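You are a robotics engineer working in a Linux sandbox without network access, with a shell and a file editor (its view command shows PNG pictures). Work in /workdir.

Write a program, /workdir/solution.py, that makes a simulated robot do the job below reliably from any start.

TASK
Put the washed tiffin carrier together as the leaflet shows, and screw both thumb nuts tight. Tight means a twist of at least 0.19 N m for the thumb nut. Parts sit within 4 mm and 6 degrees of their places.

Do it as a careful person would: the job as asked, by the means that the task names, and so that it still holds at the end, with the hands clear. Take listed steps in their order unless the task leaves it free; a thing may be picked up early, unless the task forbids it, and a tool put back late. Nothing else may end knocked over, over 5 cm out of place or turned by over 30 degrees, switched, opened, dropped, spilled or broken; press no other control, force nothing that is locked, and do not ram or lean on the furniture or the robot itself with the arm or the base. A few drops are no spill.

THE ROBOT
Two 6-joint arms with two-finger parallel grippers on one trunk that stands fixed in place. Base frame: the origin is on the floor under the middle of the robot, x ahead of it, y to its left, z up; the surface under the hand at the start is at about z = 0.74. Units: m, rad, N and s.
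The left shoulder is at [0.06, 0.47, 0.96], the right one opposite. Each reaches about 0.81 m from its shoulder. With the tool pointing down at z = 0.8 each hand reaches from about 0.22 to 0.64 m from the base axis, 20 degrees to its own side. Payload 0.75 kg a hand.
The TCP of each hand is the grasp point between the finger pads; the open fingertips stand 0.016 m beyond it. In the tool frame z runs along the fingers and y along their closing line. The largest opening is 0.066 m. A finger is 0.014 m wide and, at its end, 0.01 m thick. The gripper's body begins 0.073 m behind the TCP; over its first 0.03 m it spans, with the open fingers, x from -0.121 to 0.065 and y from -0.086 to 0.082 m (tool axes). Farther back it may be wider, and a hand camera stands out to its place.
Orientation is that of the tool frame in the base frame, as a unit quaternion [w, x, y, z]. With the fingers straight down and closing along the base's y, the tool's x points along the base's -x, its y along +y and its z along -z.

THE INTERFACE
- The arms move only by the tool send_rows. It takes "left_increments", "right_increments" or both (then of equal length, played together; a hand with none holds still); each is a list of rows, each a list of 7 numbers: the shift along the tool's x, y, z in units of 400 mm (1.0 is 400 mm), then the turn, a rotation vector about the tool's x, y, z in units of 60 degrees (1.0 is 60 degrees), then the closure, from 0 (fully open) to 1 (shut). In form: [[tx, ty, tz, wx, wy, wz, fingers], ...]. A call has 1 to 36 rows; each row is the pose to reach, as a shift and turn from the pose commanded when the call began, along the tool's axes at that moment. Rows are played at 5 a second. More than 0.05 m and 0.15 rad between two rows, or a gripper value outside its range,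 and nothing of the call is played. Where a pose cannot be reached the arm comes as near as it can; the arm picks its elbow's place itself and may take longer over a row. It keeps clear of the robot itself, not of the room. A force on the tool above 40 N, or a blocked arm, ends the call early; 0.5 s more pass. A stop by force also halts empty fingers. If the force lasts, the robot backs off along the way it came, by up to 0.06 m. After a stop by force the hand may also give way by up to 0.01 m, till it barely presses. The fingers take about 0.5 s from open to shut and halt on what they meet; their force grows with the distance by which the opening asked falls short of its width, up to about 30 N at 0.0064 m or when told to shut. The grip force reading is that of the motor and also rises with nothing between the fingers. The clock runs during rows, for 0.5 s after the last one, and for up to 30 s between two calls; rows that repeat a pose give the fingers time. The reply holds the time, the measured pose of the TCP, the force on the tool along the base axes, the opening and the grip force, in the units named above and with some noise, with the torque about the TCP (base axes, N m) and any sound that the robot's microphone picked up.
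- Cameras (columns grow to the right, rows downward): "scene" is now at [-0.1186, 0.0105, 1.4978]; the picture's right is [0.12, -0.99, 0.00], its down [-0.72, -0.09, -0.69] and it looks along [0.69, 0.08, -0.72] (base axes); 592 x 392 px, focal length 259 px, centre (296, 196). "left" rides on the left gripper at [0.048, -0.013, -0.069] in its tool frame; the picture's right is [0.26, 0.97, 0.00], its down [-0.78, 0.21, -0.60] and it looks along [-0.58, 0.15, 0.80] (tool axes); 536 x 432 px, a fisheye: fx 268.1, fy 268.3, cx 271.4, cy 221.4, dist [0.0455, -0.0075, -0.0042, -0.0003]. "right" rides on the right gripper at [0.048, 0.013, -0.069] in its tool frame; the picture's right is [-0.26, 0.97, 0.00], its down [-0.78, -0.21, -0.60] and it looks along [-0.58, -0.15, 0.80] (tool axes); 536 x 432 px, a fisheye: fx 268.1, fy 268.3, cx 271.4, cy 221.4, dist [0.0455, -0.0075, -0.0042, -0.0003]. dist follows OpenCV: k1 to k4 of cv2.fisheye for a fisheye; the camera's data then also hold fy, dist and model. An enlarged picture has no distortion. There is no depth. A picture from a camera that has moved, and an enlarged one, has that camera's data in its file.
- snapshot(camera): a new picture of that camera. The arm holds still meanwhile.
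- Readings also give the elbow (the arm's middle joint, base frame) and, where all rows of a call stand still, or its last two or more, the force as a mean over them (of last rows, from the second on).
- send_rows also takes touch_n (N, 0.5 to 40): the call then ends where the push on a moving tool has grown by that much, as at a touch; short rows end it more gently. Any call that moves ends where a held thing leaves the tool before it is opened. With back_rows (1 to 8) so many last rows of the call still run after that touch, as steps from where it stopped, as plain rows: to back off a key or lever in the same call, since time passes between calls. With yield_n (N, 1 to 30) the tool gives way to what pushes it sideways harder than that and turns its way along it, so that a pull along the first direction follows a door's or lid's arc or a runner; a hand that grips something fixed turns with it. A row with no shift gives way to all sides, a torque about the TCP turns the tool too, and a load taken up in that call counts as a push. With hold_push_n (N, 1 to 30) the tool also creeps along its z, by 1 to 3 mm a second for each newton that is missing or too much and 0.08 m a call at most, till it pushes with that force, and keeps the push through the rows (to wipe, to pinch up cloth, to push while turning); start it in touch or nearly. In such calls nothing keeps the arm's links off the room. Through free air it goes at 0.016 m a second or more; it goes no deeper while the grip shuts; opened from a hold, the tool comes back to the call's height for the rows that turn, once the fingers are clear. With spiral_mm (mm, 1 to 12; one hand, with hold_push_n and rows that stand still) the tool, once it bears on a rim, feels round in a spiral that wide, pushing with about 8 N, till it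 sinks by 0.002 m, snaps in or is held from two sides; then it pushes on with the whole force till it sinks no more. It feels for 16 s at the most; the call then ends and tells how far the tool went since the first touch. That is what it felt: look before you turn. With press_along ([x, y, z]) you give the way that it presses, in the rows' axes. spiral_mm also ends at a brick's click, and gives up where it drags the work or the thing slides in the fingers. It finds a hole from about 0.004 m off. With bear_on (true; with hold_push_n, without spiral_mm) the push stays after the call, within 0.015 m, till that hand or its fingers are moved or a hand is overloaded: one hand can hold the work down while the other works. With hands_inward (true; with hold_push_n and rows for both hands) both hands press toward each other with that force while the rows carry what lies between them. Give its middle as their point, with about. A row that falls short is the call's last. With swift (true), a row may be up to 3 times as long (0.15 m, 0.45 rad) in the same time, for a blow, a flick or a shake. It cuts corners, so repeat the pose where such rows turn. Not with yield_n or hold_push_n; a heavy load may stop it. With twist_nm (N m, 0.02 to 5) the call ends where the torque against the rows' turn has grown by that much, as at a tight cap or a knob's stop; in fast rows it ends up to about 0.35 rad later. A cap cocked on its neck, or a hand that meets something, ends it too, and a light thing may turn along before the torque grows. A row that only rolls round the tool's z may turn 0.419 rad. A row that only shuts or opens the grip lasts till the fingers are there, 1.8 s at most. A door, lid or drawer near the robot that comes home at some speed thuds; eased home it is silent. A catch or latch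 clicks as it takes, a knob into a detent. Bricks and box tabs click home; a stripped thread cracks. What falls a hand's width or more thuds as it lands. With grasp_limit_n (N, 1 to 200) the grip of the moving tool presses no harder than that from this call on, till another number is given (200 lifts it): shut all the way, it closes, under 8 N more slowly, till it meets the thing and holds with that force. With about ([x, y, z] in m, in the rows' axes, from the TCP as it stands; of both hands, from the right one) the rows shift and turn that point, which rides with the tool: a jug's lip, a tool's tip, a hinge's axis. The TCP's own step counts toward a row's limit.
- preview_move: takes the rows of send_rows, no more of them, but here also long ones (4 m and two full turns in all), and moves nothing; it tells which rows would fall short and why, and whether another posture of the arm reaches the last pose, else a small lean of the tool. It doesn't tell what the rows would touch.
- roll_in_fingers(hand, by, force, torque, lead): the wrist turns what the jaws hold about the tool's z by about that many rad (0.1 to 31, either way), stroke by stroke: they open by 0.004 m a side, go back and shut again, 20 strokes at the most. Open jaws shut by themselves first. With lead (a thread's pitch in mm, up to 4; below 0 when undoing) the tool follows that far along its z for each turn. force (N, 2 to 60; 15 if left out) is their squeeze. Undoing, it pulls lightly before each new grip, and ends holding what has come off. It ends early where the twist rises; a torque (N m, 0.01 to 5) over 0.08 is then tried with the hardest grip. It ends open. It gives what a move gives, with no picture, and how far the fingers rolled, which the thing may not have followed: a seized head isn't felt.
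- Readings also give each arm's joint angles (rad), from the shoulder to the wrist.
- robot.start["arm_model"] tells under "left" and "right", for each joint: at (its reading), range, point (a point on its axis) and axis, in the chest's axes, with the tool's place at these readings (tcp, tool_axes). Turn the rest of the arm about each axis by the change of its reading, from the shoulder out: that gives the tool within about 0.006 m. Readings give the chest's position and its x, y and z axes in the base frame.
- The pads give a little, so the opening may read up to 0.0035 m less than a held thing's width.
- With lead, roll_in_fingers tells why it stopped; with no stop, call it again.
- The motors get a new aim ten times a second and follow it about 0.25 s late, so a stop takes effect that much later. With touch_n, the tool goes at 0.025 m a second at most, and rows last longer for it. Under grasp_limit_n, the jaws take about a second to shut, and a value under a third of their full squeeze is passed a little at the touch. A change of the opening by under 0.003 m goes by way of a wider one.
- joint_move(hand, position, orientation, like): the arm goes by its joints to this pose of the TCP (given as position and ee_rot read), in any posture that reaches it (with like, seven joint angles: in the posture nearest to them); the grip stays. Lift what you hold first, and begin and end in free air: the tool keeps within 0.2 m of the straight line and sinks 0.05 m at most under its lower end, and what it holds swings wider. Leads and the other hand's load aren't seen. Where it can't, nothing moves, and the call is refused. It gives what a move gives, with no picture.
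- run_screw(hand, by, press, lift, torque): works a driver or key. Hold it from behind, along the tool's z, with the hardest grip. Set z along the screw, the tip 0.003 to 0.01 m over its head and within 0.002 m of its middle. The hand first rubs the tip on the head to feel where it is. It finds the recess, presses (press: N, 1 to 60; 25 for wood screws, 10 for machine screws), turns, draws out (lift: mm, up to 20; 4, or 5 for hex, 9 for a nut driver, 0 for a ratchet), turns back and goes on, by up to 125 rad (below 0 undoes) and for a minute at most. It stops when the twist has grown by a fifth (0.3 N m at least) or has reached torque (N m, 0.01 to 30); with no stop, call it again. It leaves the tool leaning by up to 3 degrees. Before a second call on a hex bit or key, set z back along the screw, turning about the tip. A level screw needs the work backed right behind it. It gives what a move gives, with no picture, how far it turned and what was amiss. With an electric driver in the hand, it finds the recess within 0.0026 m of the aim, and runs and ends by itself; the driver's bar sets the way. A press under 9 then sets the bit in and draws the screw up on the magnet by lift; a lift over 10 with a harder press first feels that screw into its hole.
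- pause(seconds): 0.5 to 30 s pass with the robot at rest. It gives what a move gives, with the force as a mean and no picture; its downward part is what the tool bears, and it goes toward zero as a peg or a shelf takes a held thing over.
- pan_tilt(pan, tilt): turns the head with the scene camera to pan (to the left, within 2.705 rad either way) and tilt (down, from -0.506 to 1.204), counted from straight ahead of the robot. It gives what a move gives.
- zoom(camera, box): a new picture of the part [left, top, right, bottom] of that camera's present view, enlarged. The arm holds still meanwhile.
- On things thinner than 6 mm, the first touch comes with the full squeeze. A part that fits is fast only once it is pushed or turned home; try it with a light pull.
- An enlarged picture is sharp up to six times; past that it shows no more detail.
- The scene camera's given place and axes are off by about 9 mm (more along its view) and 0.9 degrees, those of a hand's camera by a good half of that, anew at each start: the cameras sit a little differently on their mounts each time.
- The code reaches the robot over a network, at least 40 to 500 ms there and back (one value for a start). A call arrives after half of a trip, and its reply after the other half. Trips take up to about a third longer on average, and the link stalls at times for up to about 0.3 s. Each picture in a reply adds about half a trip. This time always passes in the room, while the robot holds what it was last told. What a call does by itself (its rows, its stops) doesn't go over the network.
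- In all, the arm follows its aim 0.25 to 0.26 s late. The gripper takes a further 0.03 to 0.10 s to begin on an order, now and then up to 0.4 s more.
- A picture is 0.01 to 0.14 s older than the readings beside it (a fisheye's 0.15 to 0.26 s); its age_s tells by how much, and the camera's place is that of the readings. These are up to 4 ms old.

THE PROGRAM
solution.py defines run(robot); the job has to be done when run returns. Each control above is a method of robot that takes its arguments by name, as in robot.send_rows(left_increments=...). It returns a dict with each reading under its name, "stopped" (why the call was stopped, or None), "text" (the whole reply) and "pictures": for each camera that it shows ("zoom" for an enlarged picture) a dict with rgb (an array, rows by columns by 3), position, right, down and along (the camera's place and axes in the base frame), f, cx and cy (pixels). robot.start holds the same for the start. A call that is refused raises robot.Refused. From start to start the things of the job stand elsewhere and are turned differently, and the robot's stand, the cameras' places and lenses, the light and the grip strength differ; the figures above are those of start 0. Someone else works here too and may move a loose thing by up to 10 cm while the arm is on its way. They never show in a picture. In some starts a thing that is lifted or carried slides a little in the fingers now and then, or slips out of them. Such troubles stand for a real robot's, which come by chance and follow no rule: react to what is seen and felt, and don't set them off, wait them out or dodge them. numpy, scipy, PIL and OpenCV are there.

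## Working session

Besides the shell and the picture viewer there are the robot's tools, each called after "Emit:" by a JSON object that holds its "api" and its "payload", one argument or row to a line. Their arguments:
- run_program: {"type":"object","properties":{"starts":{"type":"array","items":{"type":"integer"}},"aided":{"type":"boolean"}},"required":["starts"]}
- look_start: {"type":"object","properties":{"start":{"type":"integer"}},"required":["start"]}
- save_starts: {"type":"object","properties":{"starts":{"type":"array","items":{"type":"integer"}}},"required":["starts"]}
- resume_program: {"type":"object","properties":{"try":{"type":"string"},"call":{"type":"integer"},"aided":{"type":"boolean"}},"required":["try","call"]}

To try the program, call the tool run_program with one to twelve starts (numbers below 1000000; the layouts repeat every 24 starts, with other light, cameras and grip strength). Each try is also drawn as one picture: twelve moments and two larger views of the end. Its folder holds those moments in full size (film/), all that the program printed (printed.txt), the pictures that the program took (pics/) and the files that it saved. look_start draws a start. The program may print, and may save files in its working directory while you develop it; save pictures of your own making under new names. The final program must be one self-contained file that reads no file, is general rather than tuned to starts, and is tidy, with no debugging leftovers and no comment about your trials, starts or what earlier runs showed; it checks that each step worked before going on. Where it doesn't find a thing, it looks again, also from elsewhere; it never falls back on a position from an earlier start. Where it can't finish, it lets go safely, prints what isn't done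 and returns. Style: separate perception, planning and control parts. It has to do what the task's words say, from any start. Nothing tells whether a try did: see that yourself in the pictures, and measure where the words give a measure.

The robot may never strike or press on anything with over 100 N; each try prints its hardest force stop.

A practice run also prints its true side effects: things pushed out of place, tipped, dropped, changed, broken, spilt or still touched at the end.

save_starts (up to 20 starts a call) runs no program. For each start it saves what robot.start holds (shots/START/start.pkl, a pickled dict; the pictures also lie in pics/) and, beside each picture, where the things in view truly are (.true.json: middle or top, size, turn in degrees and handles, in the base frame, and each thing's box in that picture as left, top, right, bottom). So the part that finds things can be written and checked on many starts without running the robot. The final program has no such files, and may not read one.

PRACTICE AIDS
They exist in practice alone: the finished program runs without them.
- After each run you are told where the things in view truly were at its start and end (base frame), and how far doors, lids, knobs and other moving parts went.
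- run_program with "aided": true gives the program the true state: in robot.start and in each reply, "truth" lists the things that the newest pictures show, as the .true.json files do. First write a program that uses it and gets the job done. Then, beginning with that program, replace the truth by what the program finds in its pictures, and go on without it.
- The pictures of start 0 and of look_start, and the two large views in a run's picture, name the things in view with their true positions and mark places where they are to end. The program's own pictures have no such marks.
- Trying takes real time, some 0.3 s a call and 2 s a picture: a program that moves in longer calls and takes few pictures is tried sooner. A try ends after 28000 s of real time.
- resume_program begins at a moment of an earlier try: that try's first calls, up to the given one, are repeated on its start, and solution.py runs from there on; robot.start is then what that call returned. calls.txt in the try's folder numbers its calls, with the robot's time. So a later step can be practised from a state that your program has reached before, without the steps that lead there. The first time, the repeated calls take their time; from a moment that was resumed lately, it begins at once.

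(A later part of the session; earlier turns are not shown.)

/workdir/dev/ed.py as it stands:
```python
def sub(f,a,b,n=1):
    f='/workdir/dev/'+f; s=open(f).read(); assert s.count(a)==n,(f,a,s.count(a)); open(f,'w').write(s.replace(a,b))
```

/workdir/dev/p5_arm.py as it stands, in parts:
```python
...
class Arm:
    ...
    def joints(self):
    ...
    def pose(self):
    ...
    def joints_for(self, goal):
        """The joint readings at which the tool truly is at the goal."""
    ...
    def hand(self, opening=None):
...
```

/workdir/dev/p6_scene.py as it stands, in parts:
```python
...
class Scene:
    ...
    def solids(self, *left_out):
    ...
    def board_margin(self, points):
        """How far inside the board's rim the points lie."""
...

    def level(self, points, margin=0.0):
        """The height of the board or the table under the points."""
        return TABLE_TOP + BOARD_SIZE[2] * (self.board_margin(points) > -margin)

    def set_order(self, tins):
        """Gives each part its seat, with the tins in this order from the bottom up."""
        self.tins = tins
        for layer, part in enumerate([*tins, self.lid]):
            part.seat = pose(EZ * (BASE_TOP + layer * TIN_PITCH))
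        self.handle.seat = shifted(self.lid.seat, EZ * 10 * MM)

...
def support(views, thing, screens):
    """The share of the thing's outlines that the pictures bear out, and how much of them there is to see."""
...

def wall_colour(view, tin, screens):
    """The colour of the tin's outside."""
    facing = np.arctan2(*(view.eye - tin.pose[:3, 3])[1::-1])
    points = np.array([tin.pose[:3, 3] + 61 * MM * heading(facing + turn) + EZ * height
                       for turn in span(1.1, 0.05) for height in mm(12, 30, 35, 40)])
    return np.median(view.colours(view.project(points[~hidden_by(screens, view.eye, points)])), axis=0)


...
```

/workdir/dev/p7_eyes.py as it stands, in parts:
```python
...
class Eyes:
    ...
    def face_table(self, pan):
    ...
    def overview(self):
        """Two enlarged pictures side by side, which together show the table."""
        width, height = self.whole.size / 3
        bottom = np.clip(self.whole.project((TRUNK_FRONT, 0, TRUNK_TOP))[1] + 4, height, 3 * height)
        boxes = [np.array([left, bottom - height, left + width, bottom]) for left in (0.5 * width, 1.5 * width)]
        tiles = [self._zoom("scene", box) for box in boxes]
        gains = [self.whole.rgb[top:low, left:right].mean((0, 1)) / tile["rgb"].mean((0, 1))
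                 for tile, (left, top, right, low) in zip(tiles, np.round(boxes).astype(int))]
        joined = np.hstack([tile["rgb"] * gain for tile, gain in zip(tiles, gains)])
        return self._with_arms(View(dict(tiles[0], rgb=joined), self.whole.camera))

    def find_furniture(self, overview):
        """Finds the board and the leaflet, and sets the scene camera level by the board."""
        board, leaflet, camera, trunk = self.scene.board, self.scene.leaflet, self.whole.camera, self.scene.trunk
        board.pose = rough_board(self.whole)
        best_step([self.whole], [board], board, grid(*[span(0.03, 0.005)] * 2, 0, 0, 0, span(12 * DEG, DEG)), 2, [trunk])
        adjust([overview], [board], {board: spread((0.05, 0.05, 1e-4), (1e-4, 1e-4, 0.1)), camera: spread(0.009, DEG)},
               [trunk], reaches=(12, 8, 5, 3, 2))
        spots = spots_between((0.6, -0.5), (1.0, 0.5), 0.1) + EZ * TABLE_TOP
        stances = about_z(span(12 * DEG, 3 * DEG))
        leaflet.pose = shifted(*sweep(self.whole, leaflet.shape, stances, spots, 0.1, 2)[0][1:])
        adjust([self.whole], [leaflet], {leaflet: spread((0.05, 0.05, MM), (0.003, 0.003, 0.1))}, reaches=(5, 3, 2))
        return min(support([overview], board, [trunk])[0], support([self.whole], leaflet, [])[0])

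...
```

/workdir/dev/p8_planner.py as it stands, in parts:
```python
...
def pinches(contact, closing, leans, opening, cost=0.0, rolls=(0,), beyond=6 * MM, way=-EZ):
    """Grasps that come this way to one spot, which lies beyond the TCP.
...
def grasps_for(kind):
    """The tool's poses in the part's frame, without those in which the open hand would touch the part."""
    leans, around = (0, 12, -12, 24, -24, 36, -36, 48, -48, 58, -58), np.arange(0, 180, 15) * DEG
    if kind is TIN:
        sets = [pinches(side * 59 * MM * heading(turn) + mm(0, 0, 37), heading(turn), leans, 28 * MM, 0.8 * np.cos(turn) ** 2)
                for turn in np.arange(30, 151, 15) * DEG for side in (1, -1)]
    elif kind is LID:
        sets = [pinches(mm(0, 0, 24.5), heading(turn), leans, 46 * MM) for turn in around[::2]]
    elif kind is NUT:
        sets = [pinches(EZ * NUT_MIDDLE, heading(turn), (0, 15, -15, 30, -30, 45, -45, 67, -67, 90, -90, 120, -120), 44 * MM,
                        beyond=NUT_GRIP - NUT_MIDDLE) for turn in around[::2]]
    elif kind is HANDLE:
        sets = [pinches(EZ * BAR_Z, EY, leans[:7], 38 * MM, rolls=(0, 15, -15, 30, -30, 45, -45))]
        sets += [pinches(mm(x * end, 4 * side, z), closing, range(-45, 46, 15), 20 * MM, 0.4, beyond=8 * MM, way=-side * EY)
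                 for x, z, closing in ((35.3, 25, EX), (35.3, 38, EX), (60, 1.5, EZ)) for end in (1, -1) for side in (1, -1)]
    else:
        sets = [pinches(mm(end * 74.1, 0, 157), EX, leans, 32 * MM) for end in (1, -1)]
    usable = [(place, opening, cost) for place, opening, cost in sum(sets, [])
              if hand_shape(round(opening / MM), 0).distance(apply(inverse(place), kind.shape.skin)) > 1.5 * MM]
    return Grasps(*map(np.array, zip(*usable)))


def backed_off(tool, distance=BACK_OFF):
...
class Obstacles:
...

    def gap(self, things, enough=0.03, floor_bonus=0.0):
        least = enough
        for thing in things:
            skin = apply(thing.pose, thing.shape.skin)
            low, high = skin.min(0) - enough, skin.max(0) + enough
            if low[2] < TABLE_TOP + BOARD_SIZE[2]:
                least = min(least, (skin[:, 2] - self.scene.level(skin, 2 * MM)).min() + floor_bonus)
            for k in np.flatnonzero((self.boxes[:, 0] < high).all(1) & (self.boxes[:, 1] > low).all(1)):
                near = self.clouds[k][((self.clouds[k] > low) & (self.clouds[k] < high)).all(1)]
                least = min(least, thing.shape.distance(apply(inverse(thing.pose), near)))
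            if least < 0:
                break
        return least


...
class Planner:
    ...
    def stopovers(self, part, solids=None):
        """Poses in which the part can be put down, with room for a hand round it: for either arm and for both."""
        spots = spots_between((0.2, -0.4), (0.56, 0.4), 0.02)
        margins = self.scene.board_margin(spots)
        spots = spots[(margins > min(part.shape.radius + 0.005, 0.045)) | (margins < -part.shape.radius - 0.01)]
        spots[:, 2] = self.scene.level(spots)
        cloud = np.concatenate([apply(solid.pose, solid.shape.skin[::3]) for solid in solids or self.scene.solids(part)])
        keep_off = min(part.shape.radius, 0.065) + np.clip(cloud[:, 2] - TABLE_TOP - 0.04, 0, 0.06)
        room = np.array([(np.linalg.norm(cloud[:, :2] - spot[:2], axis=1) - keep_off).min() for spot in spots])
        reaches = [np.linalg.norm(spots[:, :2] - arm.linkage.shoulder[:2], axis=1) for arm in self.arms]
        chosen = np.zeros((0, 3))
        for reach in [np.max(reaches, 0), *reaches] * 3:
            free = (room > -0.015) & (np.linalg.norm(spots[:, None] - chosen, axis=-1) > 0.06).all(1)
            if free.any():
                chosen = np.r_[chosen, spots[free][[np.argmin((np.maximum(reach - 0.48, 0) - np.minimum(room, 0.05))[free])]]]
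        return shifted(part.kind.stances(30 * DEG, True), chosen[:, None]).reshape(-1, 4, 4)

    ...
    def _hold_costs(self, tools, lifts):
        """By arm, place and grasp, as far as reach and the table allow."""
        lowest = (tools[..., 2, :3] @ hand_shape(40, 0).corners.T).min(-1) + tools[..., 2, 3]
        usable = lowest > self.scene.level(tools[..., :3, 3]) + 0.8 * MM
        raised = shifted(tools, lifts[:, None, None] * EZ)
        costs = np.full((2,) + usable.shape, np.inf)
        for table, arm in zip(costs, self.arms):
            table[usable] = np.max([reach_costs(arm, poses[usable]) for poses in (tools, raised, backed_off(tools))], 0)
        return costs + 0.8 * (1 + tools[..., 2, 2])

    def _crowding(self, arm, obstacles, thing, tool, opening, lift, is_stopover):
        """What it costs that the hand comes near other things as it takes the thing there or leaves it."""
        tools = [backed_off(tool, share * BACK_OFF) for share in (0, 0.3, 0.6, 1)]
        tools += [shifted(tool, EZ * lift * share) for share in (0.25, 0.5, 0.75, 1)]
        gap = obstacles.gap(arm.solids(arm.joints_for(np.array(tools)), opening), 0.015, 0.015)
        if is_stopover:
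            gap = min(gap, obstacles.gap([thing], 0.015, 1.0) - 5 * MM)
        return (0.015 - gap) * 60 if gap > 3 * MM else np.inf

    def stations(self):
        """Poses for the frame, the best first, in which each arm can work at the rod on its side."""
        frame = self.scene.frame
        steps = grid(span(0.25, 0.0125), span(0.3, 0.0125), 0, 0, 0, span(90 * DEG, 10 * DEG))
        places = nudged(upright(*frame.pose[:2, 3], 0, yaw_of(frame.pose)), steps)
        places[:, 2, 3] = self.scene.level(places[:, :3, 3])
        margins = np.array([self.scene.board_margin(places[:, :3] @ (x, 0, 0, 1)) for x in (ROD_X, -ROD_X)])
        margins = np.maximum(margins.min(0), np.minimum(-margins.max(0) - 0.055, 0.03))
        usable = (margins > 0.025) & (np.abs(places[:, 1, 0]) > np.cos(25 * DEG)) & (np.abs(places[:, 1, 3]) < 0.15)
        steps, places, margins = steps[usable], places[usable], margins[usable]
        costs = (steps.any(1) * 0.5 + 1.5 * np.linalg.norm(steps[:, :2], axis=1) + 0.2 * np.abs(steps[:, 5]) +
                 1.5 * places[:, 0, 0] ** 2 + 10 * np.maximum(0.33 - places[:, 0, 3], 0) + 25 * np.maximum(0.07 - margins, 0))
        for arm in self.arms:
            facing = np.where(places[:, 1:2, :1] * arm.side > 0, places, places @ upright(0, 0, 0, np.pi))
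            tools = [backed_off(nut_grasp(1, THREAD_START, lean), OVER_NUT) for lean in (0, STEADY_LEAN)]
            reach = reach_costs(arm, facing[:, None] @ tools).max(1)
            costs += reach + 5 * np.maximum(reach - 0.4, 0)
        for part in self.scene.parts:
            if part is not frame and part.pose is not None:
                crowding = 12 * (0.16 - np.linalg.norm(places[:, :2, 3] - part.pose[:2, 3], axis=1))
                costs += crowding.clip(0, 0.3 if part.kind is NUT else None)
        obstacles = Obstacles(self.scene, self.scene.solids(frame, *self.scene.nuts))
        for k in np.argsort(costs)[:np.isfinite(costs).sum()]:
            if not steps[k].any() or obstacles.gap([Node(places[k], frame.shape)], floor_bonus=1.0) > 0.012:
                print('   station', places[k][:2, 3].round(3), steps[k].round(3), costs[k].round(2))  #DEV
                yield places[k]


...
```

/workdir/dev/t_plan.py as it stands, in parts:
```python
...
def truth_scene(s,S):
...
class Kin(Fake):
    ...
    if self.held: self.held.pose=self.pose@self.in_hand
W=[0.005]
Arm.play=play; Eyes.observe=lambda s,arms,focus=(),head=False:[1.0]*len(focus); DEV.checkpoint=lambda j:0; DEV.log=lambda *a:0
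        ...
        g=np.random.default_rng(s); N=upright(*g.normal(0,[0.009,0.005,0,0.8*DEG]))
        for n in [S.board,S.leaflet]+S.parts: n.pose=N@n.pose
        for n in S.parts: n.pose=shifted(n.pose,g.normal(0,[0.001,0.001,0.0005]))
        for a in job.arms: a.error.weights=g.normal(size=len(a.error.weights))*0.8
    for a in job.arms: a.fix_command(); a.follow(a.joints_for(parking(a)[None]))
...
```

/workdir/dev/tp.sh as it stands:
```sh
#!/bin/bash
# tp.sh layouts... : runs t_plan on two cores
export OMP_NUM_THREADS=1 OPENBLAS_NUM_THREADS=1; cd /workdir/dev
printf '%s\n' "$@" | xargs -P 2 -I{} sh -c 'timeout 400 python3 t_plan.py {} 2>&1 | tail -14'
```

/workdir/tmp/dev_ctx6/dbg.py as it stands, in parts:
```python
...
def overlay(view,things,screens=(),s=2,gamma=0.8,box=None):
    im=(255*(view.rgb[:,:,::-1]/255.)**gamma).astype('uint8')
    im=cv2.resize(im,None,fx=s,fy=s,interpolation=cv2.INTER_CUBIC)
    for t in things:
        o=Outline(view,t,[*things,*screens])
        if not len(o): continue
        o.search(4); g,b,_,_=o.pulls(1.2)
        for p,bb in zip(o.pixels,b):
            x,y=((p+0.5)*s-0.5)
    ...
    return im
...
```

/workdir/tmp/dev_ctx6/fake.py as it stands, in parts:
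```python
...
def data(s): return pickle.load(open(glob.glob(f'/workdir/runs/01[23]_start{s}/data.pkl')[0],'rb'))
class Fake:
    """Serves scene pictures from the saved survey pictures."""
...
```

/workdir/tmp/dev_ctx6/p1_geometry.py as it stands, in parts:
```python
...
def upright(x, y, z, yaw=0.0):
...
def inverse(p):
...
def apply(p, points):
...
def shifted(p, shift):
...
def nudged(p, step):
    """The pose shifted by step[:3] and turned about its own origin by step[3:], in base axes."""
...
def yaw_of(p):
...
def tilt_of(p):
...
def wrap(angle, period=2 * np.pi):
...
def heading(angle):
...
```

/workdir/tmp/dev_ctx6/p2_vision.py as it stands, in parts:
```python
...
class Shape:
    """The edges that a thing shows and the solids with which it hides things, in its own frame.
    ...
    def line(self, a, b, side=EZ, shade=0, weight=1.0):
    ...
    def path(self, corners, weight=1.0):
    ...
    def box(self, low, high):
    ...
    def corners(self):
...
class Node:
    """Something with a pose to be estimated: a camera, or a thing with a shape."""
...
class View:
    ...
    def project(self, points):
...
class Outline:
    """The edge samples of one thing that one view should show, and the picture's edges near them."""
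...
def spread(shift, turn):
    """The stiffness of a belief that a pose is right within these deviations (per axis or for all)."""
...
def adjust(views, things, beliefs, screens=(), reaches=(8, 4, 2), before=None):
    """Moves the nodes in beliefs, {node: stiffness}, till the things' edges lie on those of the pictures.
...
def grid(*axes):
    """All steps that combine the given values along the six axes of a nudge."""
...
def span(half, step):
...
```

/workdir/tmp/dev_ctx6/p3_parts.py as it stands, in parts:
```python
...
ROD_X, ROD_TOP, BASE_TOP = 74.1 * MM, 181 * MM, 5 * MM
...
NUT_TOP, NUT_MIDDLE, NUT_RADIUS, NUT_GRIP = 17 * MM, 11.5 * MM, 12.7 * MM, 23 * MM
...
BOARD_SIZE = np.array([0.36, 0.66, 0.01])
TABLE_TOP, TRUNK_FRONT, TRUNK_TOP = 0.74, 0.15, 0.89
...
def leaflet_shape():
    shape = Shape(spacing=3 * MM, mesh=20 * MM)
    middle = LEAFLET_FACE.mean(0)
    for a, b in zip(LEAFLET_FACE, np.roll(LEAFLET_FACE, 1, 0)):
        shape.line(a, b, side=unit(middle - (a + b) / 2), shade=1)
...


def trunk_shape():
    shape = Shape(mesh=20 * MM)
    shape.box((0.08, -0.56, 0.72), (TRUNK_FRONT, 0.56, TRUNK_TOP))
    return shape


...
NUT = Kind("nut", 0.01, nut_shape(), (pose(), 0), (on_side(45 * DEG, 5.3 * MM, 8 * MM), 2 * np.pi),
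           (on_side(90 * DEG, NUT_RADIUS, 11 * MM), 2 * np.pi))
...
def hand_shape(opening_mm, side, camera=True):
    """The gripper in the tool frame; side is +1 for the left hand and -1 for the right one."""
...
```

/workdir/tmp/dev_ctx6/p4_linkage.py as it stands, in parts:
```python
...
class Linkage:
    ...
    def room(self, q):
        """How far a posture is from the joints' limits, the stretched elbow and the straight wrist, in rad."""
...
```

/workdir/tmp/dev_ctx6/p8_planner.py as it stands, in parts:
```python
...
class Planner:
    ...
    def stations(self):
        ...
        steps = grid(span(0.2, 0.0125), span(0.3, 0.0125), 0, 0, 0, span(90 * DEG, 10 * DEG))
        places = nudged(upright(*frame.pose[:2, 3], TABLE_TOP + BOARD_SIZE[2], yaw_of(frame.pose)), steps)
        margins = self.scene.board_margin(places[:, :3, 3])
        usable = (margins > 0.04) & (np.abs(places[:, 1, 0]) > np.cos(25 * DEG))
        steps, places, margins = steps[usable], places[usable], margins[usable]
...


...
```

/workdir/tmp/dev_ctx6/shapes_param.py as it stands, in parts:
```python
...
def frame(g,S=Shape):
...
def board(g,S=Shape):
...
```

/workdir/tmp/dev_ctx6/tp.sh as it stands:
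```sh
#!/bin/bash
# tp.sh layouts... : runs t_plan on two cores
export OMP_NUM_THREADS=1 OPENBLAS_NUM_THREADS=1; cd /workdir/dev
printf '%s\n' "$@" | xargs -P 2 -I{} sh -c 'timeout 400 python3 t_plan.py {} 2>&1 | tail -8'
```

View /workdir/tmp/m.png

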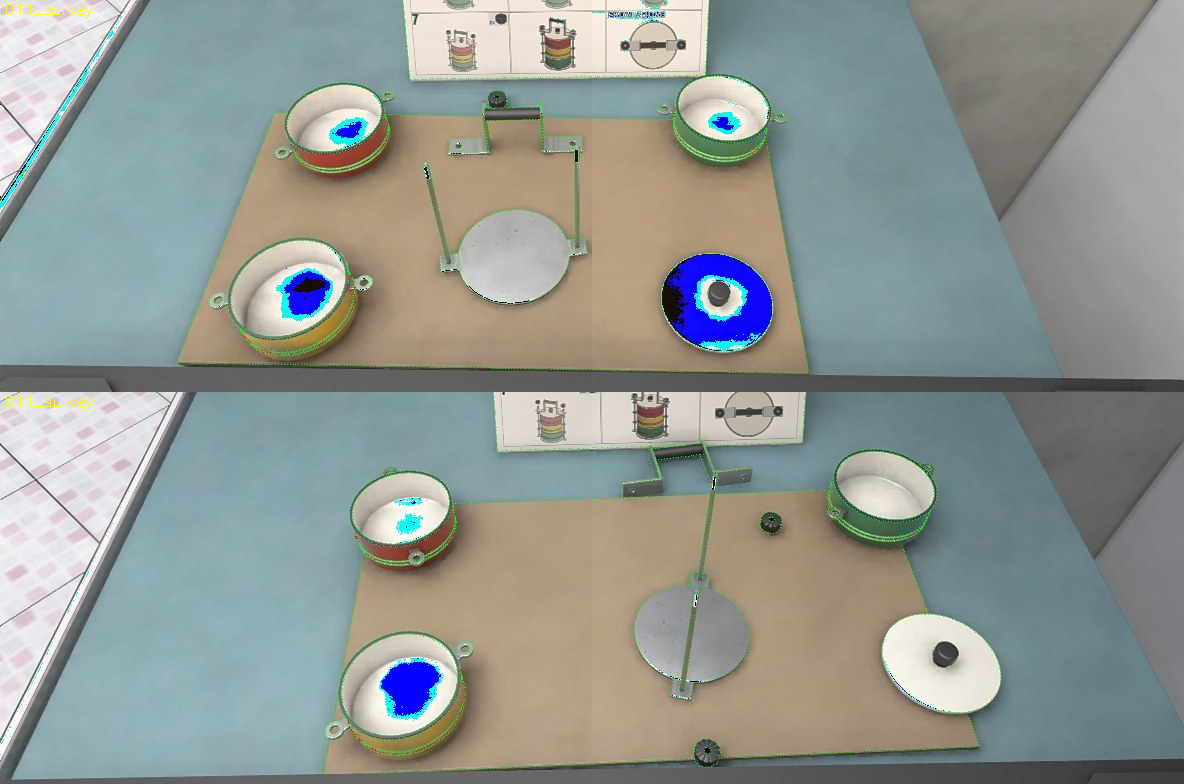

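```bash
cd /workdir/dev; sed -i 's|im=(255\*(view.rgb\[:,:,::-1\]/255.)\*\*gamma)|im=(255*np.clip(view.rgb[:,:,::-1]/255.,0,1)**gamma)|' dbg.py; cat t_survey.py; cat > t_trunk.py <<'EOF'
import os; os.environ['OMP_NUM_THREADS']=os.environ['OPENBLAS_NUM_THREADS']='1'
from t_plan import *
os.chdir('/workdir/tmp'); out=[]
for s in range(24):
    R=Fake(s); job=Job(R); S=job.scene; E=job.eyes; E.arms=[]; E.face_table(0); ov=E.overview(); E.find_furniture(ov)
    t=[t for t in R.truth if 'board' in t['name']][0]; err=S.board.pose[:3,3]-t['centre']; dyaw=wrap(yaw_of(S.board.pose)-t['yaw']*DEG,np.pi/2)
    sh=Shape(spacing=3*MM); sh.line((0,-0.4,0),(0,0.4,0),side=EX,shade=1); e=Node(pose((0.15,0,0.89)),sh)
    adjust([ov],[e],{e:spread((0.05,1e-4,1e-4),(1e-4,1e-4,0.05))},(),(24,12,6,3,2))
    print(s,'board err',(err[:2]*1000).round(1),'yaw %.2f'%(dyaw/DEG),'edge x %.1f yaw %.2f fit %.2f'%(e.pose[0,3]*1000,yaw_of(e.pose)/DEG,support([ov],e,[])[0]),'true edge %.1f'%((e.pose[0,3]-err[0]-dyaw*S.board.pose[1,3])*1000))
EOF
python t_trunk.py
```

```text
import sys,time,io,contextlib,re; from fake import *; from p7_eyes import *; from dbg import *
NAMES={'carrier frame':FRAME,'food tin':TIN,'tin lid':LID,'carrying handle':HANDLE,'thumb nut':NUT}
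HALF={FRAME:.0905,TIN:.0275,LID:.016,HANDLE:.036,NUT:.0085}
for s in map(int,sys.argv[1:]):
    R=Fake(s); L=Link(R); S=Scene(); E=Eyes(L,S,[]); t=time.time()
    E.face_table(); ov=E.overview(); f=E.find_furniture(ov); t1=time.time()
    buf=io.StringIO()
    with contextlib.redirect_stdout(buf): views=E.search(ov,S.parts,S.work_area(),lambda p:[E.close_up(p)])
    A=[];B=[];N=[];Y=[]
    for p in S.parts:
        if p.pose is None: continue
        c=apply(p.pose,EZ*HALF[p.kind]); T=[t for t in R.D['truth'] if NAMES.get(t['name']) is p.kind]
        if not T: continue
        T=min(T,key=lambda t:norm(c-t['centre'])); A.append(c);B.append(T['centre']);N.append(p.name[0]);Y.append(wrap(yaw_of(p.pose)-T['yaw']*DEG,np.pi) if p.kind in(TIN,FRAME,HANDLE) else 0)
    A=np.array(A);B=np.array(B);k=slice(0,5); a=(A[:,0]+1j*A[:,1]);b=B[:,0]+1j*B[:,1]; r=np.angle(((b[k]-b[k].mean())*np.conj(a[k]-a[k].mean())).sum()); e=((a-a[k].mean())*np.exp(1j*r)+b[k].mean()-b)*1000
    fits=re.findall(r'(\w)\w* sweep (\S+) fit (\S+)',buf.getvalue())
    print(s,'%.2f %ds'%(f,time.time()-t),'miss',[p.name for p in S.parts if p.pose is None],' '.join(f'{n}{abs(x):.0f}/{(z*1000):.0f}/{(y+r)/DEG:.0f}' for n,x,z,y in zip(N,e,A[:,2]-B[:,2],Y)),'|',' '.join(f'{n}{b[2:]}' for n,a,b in fits[4:]),*[x.replace(' ','').replace('0.','') for x in re.findall(r'likely [hn]\w+ (.*)',buf.getvalue())],flush=True)
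    cv2.imwrite(f'/workdir/tmp/sv{s}.png',overlay(ov,[S.board]+S.solids(S.trunk),[S.trunk],s=1))
0 board err [-3.5 -6.5] yaw 0.26 edge x 151.0 yaw -0.24 fit 0.62 true edge 154.2
1 board err [ 2.3 11.4] yaw -0.05 edge x 157.8 yaw 0.78 fit 0.55 true edge 155.4
2 board err [4.5 6.4] yaw -0.03 edge x 158.6 yaw -0.12 fit 0.79 true edge 154.1
3 board err [-10.5   1. ] yaw 0.86 edge x 159.4 yaw 0.93 fit 0.85 true edge 169.8
4 board err [7.8 0.4] yaw -0.25 edge x 174.9 yaw 2.23 fit 0.14 true edge 166.6
5 board err [-3.7  7.7] yaw -0.44 edge x 166.2 yaw -0.51 fit 0.85 true edge 169.3
6 board err [9.7 9.4] yaw 0.04 edge x 161.1 yaw 0.13 fit 0.24 true edge 151.5
7 board err [6.7 0.7] yaw 0.52 edge x 150.0 yaw 0.00 fit 0.00 true edge 143.2
8 board err [2.4 0.1] yaw 0.40 edge x 169.9 yaw 0.31 fit 0.85 true edge 167.7
9 board err [7.1 0.9] yaw -0.31 edge x 174.2 yaw -0.06 fit 0.83 true edge 166.1
10 board err [ 8.8 -7.3] yaw -0.65 edge x 165.2 yaw 0.31 fit 0.52 true edge 154.9
11 board err [24.2 10.9] yaw -0.39 edge x 150.0 yaw 0.00 fit 0.00 true edge 125.5
12 board err [-1.2 -4.3] yaw 0.11 edge x 169.0 yaw -0.41 fit 0.83 true edge 170.5
13 board err [-6.2 -2.7] yaw -0.55 edge x 150.6 yaw -0.64 fit 0.67 true edge 156.5
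14 board err [11.5  5.9] yaw -0.34 edge x 177.9 yaw 0.09 fit 0.85 true edge 166.9
15 board err [ 9.6 -4. ] yaw -1.06 edge x 160.9 yaw -0.59 fit 0.70 true edge 150.3
16 board err [  4.7 -11.8] yaw -0.66 edge x 172.3 yaw -0.71 fit 0.85 true edge 167.9
17 board err [5.6 8.5] yaw -0.28 edge x 161.6 yaw -0.60 fit 0.58 true edge 156.2
18 board err [0.6 2.1] yaw 0.39 edge x 150.0 yaw 0.00 fit 0.00 true edge 150.2
19 board err [-3.3 -1. ] yaw -0.01 edge x 165.3 yaw 0.38 fit 0.85 true edge 168.5
20 board err [ 4.2 20.6] yaw 0.70 edge x 154.5 yaw -0.00 fit 0.78 true edge 149.9
21 board err [-9.4  4.7] yaw -0.07 edge x 159.8 yaw -0.06 fit 0.85 true edge 169.2
22 board err [19.1  6.3] yaw 0.97 edge x 150.0 yaw 0.00 fit 0.00 true edge 130.4
23 board err [-6.3 36.6] yaw -0.98 edge x 153.2 yaw 0.24 fit 0.81 true edge 158.1
```

```bash
cd /workdir/dev; python - <<'EOF'
from fake import *
import numpy as np
ims=[]
for s in (0,3,11,6):
    D=data(s); w=D['whole']; R=Fake(s); print(s,np.round(w['position'],3),np.round(w['along'],2),round(w['f']),R.start['chest position'],np.round(R.start['arm_model']['left']['point'][1],3))
    ims.append(cv2.resize((255*(w['rgb'][200:392,100:500,::-1]/255.)**0.6).astype('uint8'),None,fx=1.5,fy=1.5,interpolation=cv2.INTER_CUBIC))
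cv2.imwrite('/workdir/tmp/m.png',np.vstack([np.hstack(ims[:2]),np.hstack(ims[2:])]))
EOF
```

```text
0 [-0.12  -0.     1.494] [ 0.66 -0.   -0.75] 259 [-0.0001, 0.0001, 0.9599] [0.06 0.47 0.  ]
3 [-0.12  -0.     1.494] [ 0.66 -0.   -0.75] 250 [-0.0001, -0.0001, 0.96] [0.06 0.47 0.  ]
11 [-0.12  -0.     1.494] [ 0.66 -0.   -0.75] 228 [-0.0, -0.0, 0.9599] [0.06 0.47 0.  ]
6 [-0.12   0.     1.494] [ 0.66  0.   -0.75] 230 [-0.0, -0.0001, 0.96] [0.06 0.47 0.  ]
```

View /workdir/tmp/m.png

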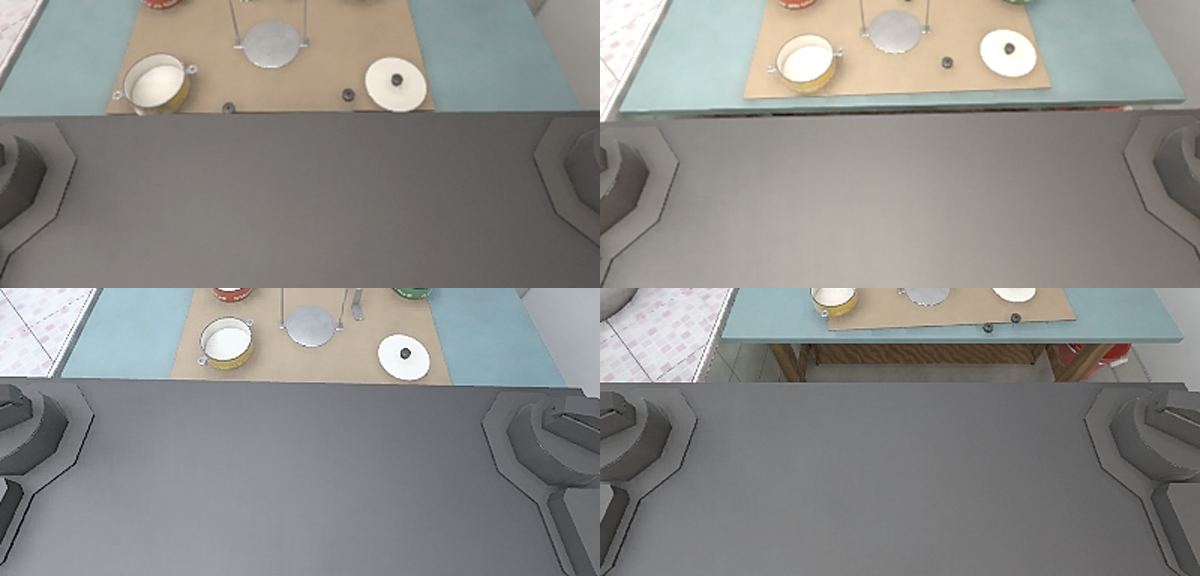

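```bash
cd /workdir/dev
python - <<'EOF'
from ed import sub
sub('p3_parts.py','''    shape = Shape(mesh=20 * MM)
    shape.box((0.08, -0.56, 0.72), (TRUNK_FRONT, 0.56, TRUNK_TOP))''','''    shape = Shape(spacing=3 * MM, mesh=20 * MM)
    shape.line((TRUNK_FRONT, -0.35, TRUNK_TOP), (TRUNK_FRONT, 0.35, TRUNK_TOP))
    shape.box((0.08, -0.56, 0.72), (TRUNK_FRONT, 0.56, TRUNK_TOP))''')
sub('p6_scene.py','''def wall_colour(''','''def place_trunk(view, trunk):
    """Fits the robot's trunk to the nearest long edge that runs across the picture."""
    steps = grid(span(0.04, MM), 0, 0, 0, 0, span(2 * DEG, 0.25 * DEG))
    scores = Outline(view, trunk, ()).scores(inverse(view.camera.pose) @ nudged(pose(), steps), 0)
    if scores.max() > 0.35:
        trunk.pose = nudged(pose(), steps[np.argmax(np.minimum(scores, 0.35) - steps[:, 0])])
        adjust([view], [trunk], {trunk: spread((0.01, 1e-4, 1e-4), (1e-4, 1e-4, 0.03))}, reaches=(3, 2))


def wall_colour(''')
sub('p7_eyes.py','''               [trunk], reaches=(12, 8, 5, 3, 2))
''','''               [trunk], reaches=(12, 8, 5, 3, 2))
        place_trunk(self.whole, trunk)
''')
sub('p7_eyes.py','self.whole.project((TRUNK_FRONT, 0, TRUNK_TOP))[1]','self.whole.project(apply(self.scene.trunk.pose, (TRUNK_FRONT, 0, TRUNK_TOP)))[1]')
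sub('p6_scene.py','''    def level(self, points, margin=0.0):''','''    def table_margin(self, points):
        """How far inside that part of the table the points lie which is sure to be there, going by the board."""
        return (BOARD_SIZE[:2] / 2 + (0, 0.2) - np.abs(apply(inverse(self.board.pose), points)[..., :2])).min(-1)

    def level(self, points, margin=0.0):''')
sub('p8_planner.py','''        spots = spots[(margins > min(part.shape.radius + 0.005, 0.045)) | (margins < -part.shape.radius - 0.01)]
''','''        beside = np.minimum(-margins, self.scene.table_margin(spots)) > part.shape.radius + 0.01
        spots = spots[(margins > min(part.shape.radius + 0.005, 0.045)) | beside]
''')
sub('p8_planner.py','''        places = nudged(upright(*frame.pose[:2, 3], 0, yaw_of(frame.pose)), steps)
        places[:, 2, 3] = self.scene.level(places[:, :3, 3])
        margins = np.array([self.scene.board_margin(places[:, :3] @ (x, 0, 0, 1)) for x in (ROD_X, -ROD_X)])
        margins = np.maximum(margins.min(0), np.minimum(-margins.max(0) - 0.055, 0.03))
''','''        places = nudged(upright(*frame.pose[:2, 3], TABLE_TOP + BOARD_SIZE[2], yaw_of(frame.pose)), steps)
        margins = np.min([self.scene.board_margin(places[:, :3] @ (x, 0, 0, 1)) for x in (ROD_X, -ROD_X)], 0)
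''')
sub('p8_planner.py','grid(span(0.25, 0.0125), span(0.3','grid(span(0.2, 0.008), span(0.3')
s=open('t_trunk.py').read(); a=s.index('    sh=Shape')
open('t_trunk.py','w').write(s[:a]+'''    e=S.trunk
    print(s,'board err',(err[:2]*1000).round(1),'yaw %.2f'%(dyaw/DEG),'trunk x %.1f yaw %.2f fit %.2f'%(e.pose[0,3]*1000,yaw_of(e.pose)/DEG,support([E.whole],e,[])[0]),'residual %.1f'%((e.pose[0,3]-err[0]-dyaw*S.board.pose[1,3])*1000))
''')
EOF
python t_trunk.py
```

```text
0 board err [-3.5 -6.5] yaw 0.26 trunk x 0.8 yaw -0.04 fit 0.83 residual 4.1
1 board err [ 2.3 11.4] yaw -0.05 trunk x 9.5 yaw 0.60 fit 0.80 residual 7.2
2 board err [4.5 6.4] yaw -0.03 trunk x 8.0 yaw -0.18 fit 0.86 residual 3.5
3 board err [-10.5   1. ] yaw 0.86 trunk x -6.8 yaw 0.88 fit 0.86 residual 3.6
4 board err [7.8 0.4] yaw -0.25 trunk x 10.1 yaw -0.16 fit 0.84 residual 1.7
5 board err [-3.7  7.7] yaw -0.44 trunk x 0.1 yaw -0.50 fit 0.86 residual 3.2
6 board err [9.7 9.4] yaw 0.04 trunk x 11.0 yaw 0.16 fit 0.82 residual 1.4
7 board err [6.7 0.7] yaw 0.52 trunk x 9.1 yaw 0.36 fit 0.86 residual 2.3
8 board err [2.4 0.1] yaw 0.40 trunk x 4.6 yaw 0.32 fit 0.87 residual 2.4
9 board err [7.1 0.9] yaw -0.31 trunk x 9.4 yaw 0.04 fit 0.87 residual 1.3
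10 board err [ 8.8 -7.3] yaw -0.65 trunk x 11.9 yaw -0.42 fit 0.75 residual 1.5
11 board err [24.2 10.9] yaw -0.39 trunk x 19.8 yaw -1.30 fit 0.85 residual -4.7
12 board err [-1.2 -4.3] yaw 0.11 trunk x 2.9 yaw -0.38 fit 0.85 residual 4.4
13 board err [-6.2 -2.7] yaw -0.55 trunk x -0.2 yaw -0.34 fit 0.84 residual 5.8
14 board err [11.5  5.9] yaw -0.34 trunk x 12.9 yaw 0.07 fit 0.87 residual 1.9
15 board err [ 9.6 -4. ] yaw -1.06 trunk x 11.8 yaw -0.49 fit 0.78 residual 1.1
16 board err [  4.7 -11.8] yaw -0.66 trunk x 6.6 yaw -0.68 fit 0.87 residual 2.2
17 board err [5.6 8.5] yaw -0.28 trunk x 13.0 yaw -0.39 fit 0.81 residual 7.6
18 board err [0.6 2.1] yaw 0.39 trunk x 1.9 yaw 0.66 fit 0.80 residual 2.2
19 board err [-3.3 -1. ] yaw -0.01 trunk x -0.7 yaw 0.34 fit 0.87 residual 2.6
20 board err [ 4.2 20.6] yaw 0.70 trunk x 4.8 yaw -0.16 fit 0.85 residual 0.2
21 board err [-9.4  4.7] yaw -0.07 trunk x -6.1 yaw -0.08 fit 0.87 residual 3.2
22 board err [19.1  6.3] yaw 0.97 trunk x 21.6 yaw -0.03 fit 0.85 residual 2.0
23 board err [-6.3 36.6] yaw -0.98 trunk x 3.3 yaw 0.24 fit 0.83 residual 8.2
```

```bash
cd /workdir/dev; python - <<'EOF'
from ed import sub
sub('t_plan.py','for n in [S.board,S.leaflet]+S.parts: n.pose=N@n.pose','for n in [S.board,S.leaflet,S.trunk]+S.parts: n.pose=N@n.pose\n        S.trunk.pose=shifted(S.trunk.pose,EX*g.normal(0.003,0.003))')
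sub('t_plan.py','a.error.weights=g.normal(size=len(a.error.weights))*0.8','a.error.weights=g.normal(size=len(a.error.weights))*0.8; a.error.weights[9:15]=np.r_[N[:3,3],0,0,yaw_of(N)]/a.error.DEVIATIONS[9:15]')
EOF
cat > /tmp/t.py <<'EOF'
import sys; sys.path.insert(0,'/workdir/dev')
from t_plan import *
np.set_printoptions(precision=2,suppress=True,linewidth=200)
R=Kin(6); job=Job(R); S=job.scene; truth_scene(6,S)
for part,arm in ((S.tins[2],job.arms[0]),(S.tins[0],job.arms[1])):
    print(part.pose[:3,3],yaw_of(part.pose)/DEG,arm.linkage.range.T,arm.linkage.crook)
    g=grasps_for(TIN); T=part.pose@g.poses
    rooms=np.array([arm.linkage.room(arm.linkage.joints(t)) for t in (T,shifted(T,EZ*LIFT),backed_off(T))])
    low=(T[...,2,:3]@hand_shape(40,0).corners.T).min(-1)+T[...,2,3]-0.75
    for k in np.argsort(-rooms.min(0))[:8]: print(k,rooms[:,k],'lean',round(tilt_of(T[k]@pose(rotation=DOWN))/DEG),'floor',round(low[k]*1000),arm.linkage.joints(T[k]))
EOF
python /tmp/t.py
```

```text
[0.68 0.13 0.75] 59.00000000000001 [[-3.05 -1.82  0.03 -3.05 -1.83 -3.05]
 [ 3.05  1.22  3.11  3.05  2.2   3.05]] 0.1958309080565045
11 [0.19 0.25 0.41] lean 36 floor 23 [-0.5   1.04  0.91  0.45  0.68 -0.77]
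213 [0.18 0.25 0.4 ] lean 36 floor 23 [-0.47  1.04  0.9  -0.51  0.73  0.9 ]
36 [0.15 0.22 0.35] lean 36 floor 23 [-0.57  1.07  0.84  0.59  0.86 -1.12]
37 [0.15 0.22 0.35] lean 36 floor 24 [-0.57  1.07  0.84  0.59  0.86  2.02]
188 [0.13 0.19 0.32] lean 36 floor 23 [-0.41  1.09  0.79 -0.61  0.94  1.2 ]
62 [0.05 0.11 0.22] lean 36 floor 23 [-0.62  1.18  0.62  0.63  1.13 -1.34]
163 [-0.02  0.02  0.16] lean 36 floor 23 [-0.36  1.24  0.48 -0.62  1.24  1.38]
209 [ 0.   -0.05  0.25] lean 24 floor 24 [-0.51  1.22  0.46 -0.24  1.11 -2.51]
[ 0.68 -0.4   0.75] -113.0 [[-3.05 -1.82  0.03 -3.05 -1.83 -3.05]
 [ 3.05  1.22  3.11  3.05  2.2   3.05]] 0.19605606897724684
97 [0.42 0.49 0.59] lean 36 floor 24 [0.03 0.8  1.38 0.79 0.69 1.71]
98 [0.42 0.49 0.59] lean 36 floor 23 [ 0.03  0.8   1.38  0.79  0.69 -1.44]
69 [0.39 0.45 0.56] lean 24 floor 24 [0.13 0.83 1.23 0.3  0.73 2.44]
70 [0.39 0.45 0.56] lean 24 floor 23 [ 0.13  0.83  1.23  0.3   0.73 -0.71]
73 [0.39 0.45 0.43] lean 36 floor 23 [ 0.1   0.78  1.43  0.72  0.49 -1.12]
93 [0.38 0.45 0.54] lean 24 floor 24 [0.08 0.84 1.22 0.42 0.83 2.07]
94 [0.38 0.45 0.54] lean 24 floor 23 [ 0.08  0.84  1.22  0.42  0.83 -1.07]
45 [0.36 0.43 0.55] lean 24 floor 23 [ 0.18  0.86  1.19  0.13  0.69 -0.28]
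```

```bash
cd /workdir/dev; python - <<'EOF'
from ed import sub
sub('p8_planner.py','''        sets = [pinches(side * 59 * MM * heading(turn) + mm(0, 0, 37), heading(turn), leans, 28 * MM, 0.8 * np.cos(turn) ** 2)
                for turn in np.arange(30, 151, 15) * DEG for side in (1, -1)]''','''        sets = [pinches(side * 59 * MM * heading(turn) + mm(0, 0, z), heading(turn), some, 28 * MM, cost + 0.8 * np.cos(turn) ** 2)
                for z, some, cost in ((37, leans[:7], 0), (43, leans[7:9], 0.6))
                for turn in np.arange(30, 151, 15) * DEG for side in (1, -1)]''')
sub('p8_planner.py','''        sets = [pinches(EZ * NUT_MIDDLE, heading(turn), (0, 15, -15, 30, -30, 45, -45, 67, -67, 90, -90, 120, -120), 44 * MM,
                        beyond=NUT_GRIP - NUT_MIDDLE) for turn in around[::2]]''','''        leans = np.unique(np.outer((0, 15, 30, 45, 56, 67, 90, 120), (1, -1)))
        sets = [pinches(EZ * NUT_MIDDLE, heading(turn), leans, 44 * MM, beyond=NUT_GRIP - NUT_MIDDLE) for turn in around[::2]]''')
EOF
python /tmp/t.py | head -5; ./tp.sh 30 54 78 102 26 50 74 28 52 34 58 35 59
```

```text
[0.68 0.13 0.75] 59.00000000000001 [[-3.05 -1.82  0.03 -3.05 -1.83 -3.05]
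 [ 3.05  1.22  3.11  3.05  2.2   3.05]] 0.1958309080565045
250 [0.24 0.32 0.45] lean 48 floor 29 [-0.44  0.98  1.11 -0.99  0.55  1.37]
231 [0.21 0.28 0.4 ] lean 48 floor 29 [-0.61  1.02  1.03  0.98  0.74 -1.49]
11 [0.19 0.25 0.41] lean 36 floor 23 [-0.5   1.04  0.91  0.45  0.68 -0.77]
30 ok 25s rows 2543 [0.43 0.  ] -2 Nr:1.6 Nl:0.6 Fr:0.4 tr:0.7 tl:0.2 tl:1.9 lr:0.3 hr:1.8 nl:0.5 nr:0.5
54 ok 26s rows 2544 [0.4  0.01] -1 Nr:1.5 Nl:0.6 Fr:0.5 tr:0.5 tl:0.2 tl:1.9 lr:0.3 hr:1.6 nl:0.5 nr:0.5
78 ok 28s rows 2554 [ 0.4  -0.01] -3 Nr:1.6 Nl:0.6 Fr:0.4 tr:0.5 tl:0.3 tl:2.0 lr:0.3 hr:1.7 nl:0.5 nr:0.5
102 ok 27s rows 2543 [0.42 0.  ] -3 Nr:1.5 Nl:0.6 Fr:0.4 tr:0.5 tl:0.2 tl:1.8 lr:0.3 hr:1.6 nl:0.5 nr:0.5
26 ok 31s rows 2588 [0.33 0.01] 0 Nl:3.2 Nr:0.7 Fl:0.3 tr:0.2 tl:0.0 tl:0.0 lr:0.2 hl:0.3 nl:1.3 nr:0.3
50 ok 36s rows 2555 [0.37 0.01] -2 Nl:3.4 Nr:0.8 Fl:0.3 tr:0.1 tl:0.1 tl:0.0 lr:0.2 hl:0.4 nl:1.3 nr:0.5
28 ok 18s rows 2366 [0.39 0.  ] 1 Nl:0.8 Fr:0.3 tr:0.3 tl:0.1 tl:0.7 lr:0.3 hr:1.0 nr:0.5 nl:0.4
74 ok 37s rows 2581 [0.36 0.02] -1 Nl:3.1 Nr:1.0 Fl:0.3 tr:0.2 tl:0.0 tl:0.0 lr:0.2 hl:0.3 nl:1.4 nr:0.5
52 ok 17s rows 2429 [0.39 0.01] 1 Nl:0.7 Fr:0.4 tr:0.2 tl:0.1 tl:0.6 lr:0.3 hr:0.9 nr:0.5 nl:0.3
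34 ok 24s rows 2538 [ 0.36 -0.02] 0 Nr:2.7 Nl:0.7 Fr:0.3 tr:0.1 tl:0.1 tl:0.5 lr:0.1 hr:0.5 nr:0.2 nl:0.5
58 ok 42s rows 2575 [ 0.35 -0.03] -1 Nr:1.1 Nl:0.5 Fr:0.3 tr:0.1 tl:0.1 tl:0.6 lr:0.1 hr:0.5 nl:0.3 nr:1.7
nut [ 0.596 -0.05   0.739] axis [0. 0. 1.] reachable [0 0]
  left clear 0 []
  right clear 0 []
stopovers [[0.23, 0.05], [0.29, 0.21], [0.29, -0.33], [0.23, -0.07], [0.29, 0.33], [0.29, -0.25], [0.25, 0.11], [0.29, 0.39], [0.35, -0.31]]
35 FAIL no hand can bring the nut to its place (4 undone) 31s rows 972 [ 0.35 -0.01] 0 Fr:0.3 tr:0.1 tl:0.1 tl:0.1 lr:0.1 hr:0.2
nut [ 0.596 -0.053  0.739] axis [0. 0. 1.] reachable [0 0]
  left clear 0 []
  right clear 0 []
stopovers [[0.23, -0.07], [0.29, 0.21], [0.29, -0.33], [0.25, 0.09], [0.29, 0.33], [0.29, -0.25], [0.25, -0.13], [0.29, 0.39], [0.35, -0.31]]
59 FAIL no hand can bring the nut to its place (4 undone) 29s rows 919 [ 0.35 -0.01] -1 Fr:0.3 tr:0.1 tl:0.1 tl:0.1 lr:0.1 hr:0.1
```

```bash
cd /workdir/dev; python - <<'EOF'
from ed import sub
sub('p8_planner.py','''    def gap(self, things, enough=0.03, floor_bonus=0.0):
        least = enough
        for thing in things:
            skin = apply(thing.pose, thing.shape.skin)
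            low, high = skin.min(0) - enough, skin.max(0) + enough
            if low[2] < TABLE_TOP + BOARD_SIZE[2]:
                least = min(least, (skin[:, 2] - self.scene.level(skin, 2 * MM)).min() + floor_bonus)
''','''    def gap(self, things, enough=0.03, table=True):
        least = enough
        for thing in things:
            skin = apply(thing.pose, thing.shape.skin)
            low, high = skin.min(0) - enough, skin.max(0) + enough
            if table and low[2] < TABLE_TOP + BOARD_SIZE[2]:
                least = min(least, self.scene.headroom(skin))
''')
sub('p6_scene.py','''    def set_order(self, tins):''','''    def headroom(self, points):
        """How far the points stay above the board and the table."""
        return (points[..., 2] - self.level(points, 2 * MM)).min(-1)

    def set_order(self, tins):''')
sub('p8_planner.py','''        usable = lowest > self.scene.level(tools[..., :3, 3]) + 0.8 * MM
''','''        usable = lowest > self.scene.level(tools[..., :3, 3], -0.02) + 0.8 * MM
''')
sub('p8_planner.py','''        gap = obstacles.gap(arm.solids(arm.joints_for(np.array(tools)), opening), 0.015, 0.015)
        if is_stopover:
            gap = min(gap, obstacles.gap([thing], 0.015, 1.0) - 5 * MM)
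''','''        if self.scene.headroom(apply(tool, arm.hand(opening).skin)) < 0.8 * MM:
            return np.inf
        gap = obstacles.gap(arm.solids(arm.joints_for(np.array(tools)), opening), 0.015, table=False)
        if is_stopover:
            gap = min(gap, obstacles.gap([thing], 0.015, table=False) - 5 * MM)
''')
sub('p8_planner.py','frame.shape)], floor_bonus=1.0)','frame.shape)], table=False)')
sub('p8_planner.py','''        leans = np.unique(np.outer((0, 15, 30, 45, 56, 67, 90, 120), (1, -1)))
        sets = [pinches(EZ * NUT_MIDDLE, heading(turn), leans, 44 * MM, beyond=NUT_GRIP - NUT_MIDDLE) for turn in around[::2]]''',
'''        sets = [pinches(EZ * (NUT_MIDDLE + rise), heading(turn), np.unique(np.outer(some, (1, -1))), 44 * MM, 200 * rise,
                        beyond=NUT_GRIP - NUT_MIDDLE)
                for rise, some in ((0, (0, 15, 30, 45, 56, 67, 90, 120)), (3.5 * MM, (40, 56))) for turn in around[::2]]''')
sub('t_plan.py','g.normal(0,[0.001,0.001,0.0005])','g.normal(0,[0.001,0.001,0.0005*(p_tilt(n))])')
sub('t_plan.py','W=[0.005]','W=[0.005]; p_tilt=lambda n:n.kind is not NUT or tilt_of(n.pose)>0.1')
EOF
grep -n "floor_bonus\|, 1.0)" p8_planner.py; ./tp.sh 35 59 83 107 37 61 38 40 41 47 71 39 63 42 45 25
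```

```text
46:                for rise, some in ((0, (0, 15, 30, 45, 56, 67, 90, 120)), (3.5 * MM, (40, 56))) for turn in around[::2]]
59 ok 37s rows 2641 [ 0.35 -0.01] -1 Nr:3.0 Nr:5.5 Nl:2.5 Fr:0.3 tr:0.1 tl:0.1 tl:0.1 lr:0.1 hr:0.1 nr:0.2 nl:0.5
35 ok 40s rows 2715 [ 0.35 -0.01] 0 Nr:2.5 Nr:5.5 Nl:3.2 Fr:0.3 tr:0.1 tl:0.1 tl:0.1 lr:0.1 hr:0.2 nr:0.2 nl:0.5
83 ok 34s rows 2710 [ 0.34 -0.02] -1 Nr:1.7 Nr:5.3 Nl:2.5 Fr:0.3 tr:0.0 tl:0.2 tl:0.1 lr:0.1 hr:0.2 nr:0.2 nl:0.5
107 ok 38s rows 2678 [ 0.37 -0.01] 0 Nr:1.7 Nr:5.1 Nl:2.4 Fr:0.3 tr:0.1 tl:0.1 tl:0.1 lr:0.1 hr:0.2 nr:0.2 nl:0.5
61 ok 20s rows 2372 [ 0.38 -0.01] -5 Nr:1.0 Fr:0.3 tr:0.2 tl:0.1 tl:0.1 lr:0.2 hr:0.9 nl:0.4 nr:0.2
37 ok 28s rows 2332 [0.39 0.01] -3 Fr:0.3 tr:0.3 tl:0.1 tl:0.1 lr:0.3 hr:1.0 nl:0.4 nr:1.3
40 ok 28s rows 2473 [0.38 0.  ] 1 Nr:2.5 Fl:1.8 tr:0.2 tl:0.1 tl:0.1 lr:0.3 hl:1.4 nl:0.5 nr:0.5
38 ok 31s rows 2516 [0.39 0.01] -2 Nl:0.4 Nr:0.4 Fr:0.4 tr:0.4 tl:0.1 tl:0.1 lr:0.1 hl:1.1 nl:0.2 nr:0.3
41 ok 25s rows 2410 [0.37 0.04] 0 Nr:1.0 Hl:1.0 tr:0.4 tl:0.0 tl:0.0 lr:0.3 hl:0.2 nl:0.3 nr:0.5
47 ok 31s rows 2671 [ 0.35 -0.02] -2 Nl:1.2 Hr:5.4 Hl:2.4 Fr:0.3 tr:0.1 tl:0.2 tl:0.5 lr:0.1 hl:0.2 nl:0.4 nr:0.5
71 ok 45s rows 2761 [ 0.37 -0.01] 0 Nr:1.2 Nl:0.3 Hr:5.3 Hl:2.5 Fr:0.3 tr:0.1 tl:0.2 tl:0.6 lr:0.1 hl:0.3 nr:0.2 nl:0.2
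39 ok 51s rows 2820 [ 0.35 -0.01] -4 Nr:1.4 Nl:0.4 Hr:5.4 Hr:1.9 Fr:0.3 tr:0.1 tl:0.1 tl:0.1 lr:0.1 hr:0.2 nl:0.2 nr:0.4
tin [ 0.551 -0.343  0.75 ] axis [0. 0. 1.] reachable [  0 207]
  left clear 0 []
  right clear 207 [(102, 0.0, 0.0, 0), (101, 0.0, 0.0, 0), (75, 0.03, 0.0, 0), (76, 0.03, 0.0, 0), (127, 0.03, 0.0, 0), (128, 0.03, 0.0, 0)]
stopovers [[0.29, 0.05], [0.41, 0.15], [0.49, -0.31], [0.35, 0.03], [0.43, 0.09], [0.41, -0.25], [0.43, 0.03], [0.49, 0.05], [0.31, -0.23]]
63 FAIL no hand can bring the handle to its place (9 undone) 33s rows 329 [ 0.38 -0.1 ] 77 Nr:1.8 Nl:0.4 Hr:5.7
42 ok 21s rows 2383 [ 0.36 -0.02] 0 Nl:1.3 Fr:0.3 tr:0.1 tl:0.2 tl:0.6 lr:0.1 hr:0.4 nr:0.3 nl:0.3
45 ok 25s rows 2419 [0.38 0.  ] 1 Nl:0.4 Fr:0.4 tr:0.1 tl:0.1 tl:0.5 lr:0.2 hr:1.7 nr:0.8 nl:0.5
25 ok 29s rows 2528 [ 0.36 -0.02] -2 Nr:1.2 Nl:0.4 Fr:0.3 tr:0.1 tl:0.2 tl:0.1 lr:0.1 hr:0.2 nr:0.2 nl:0.3
```

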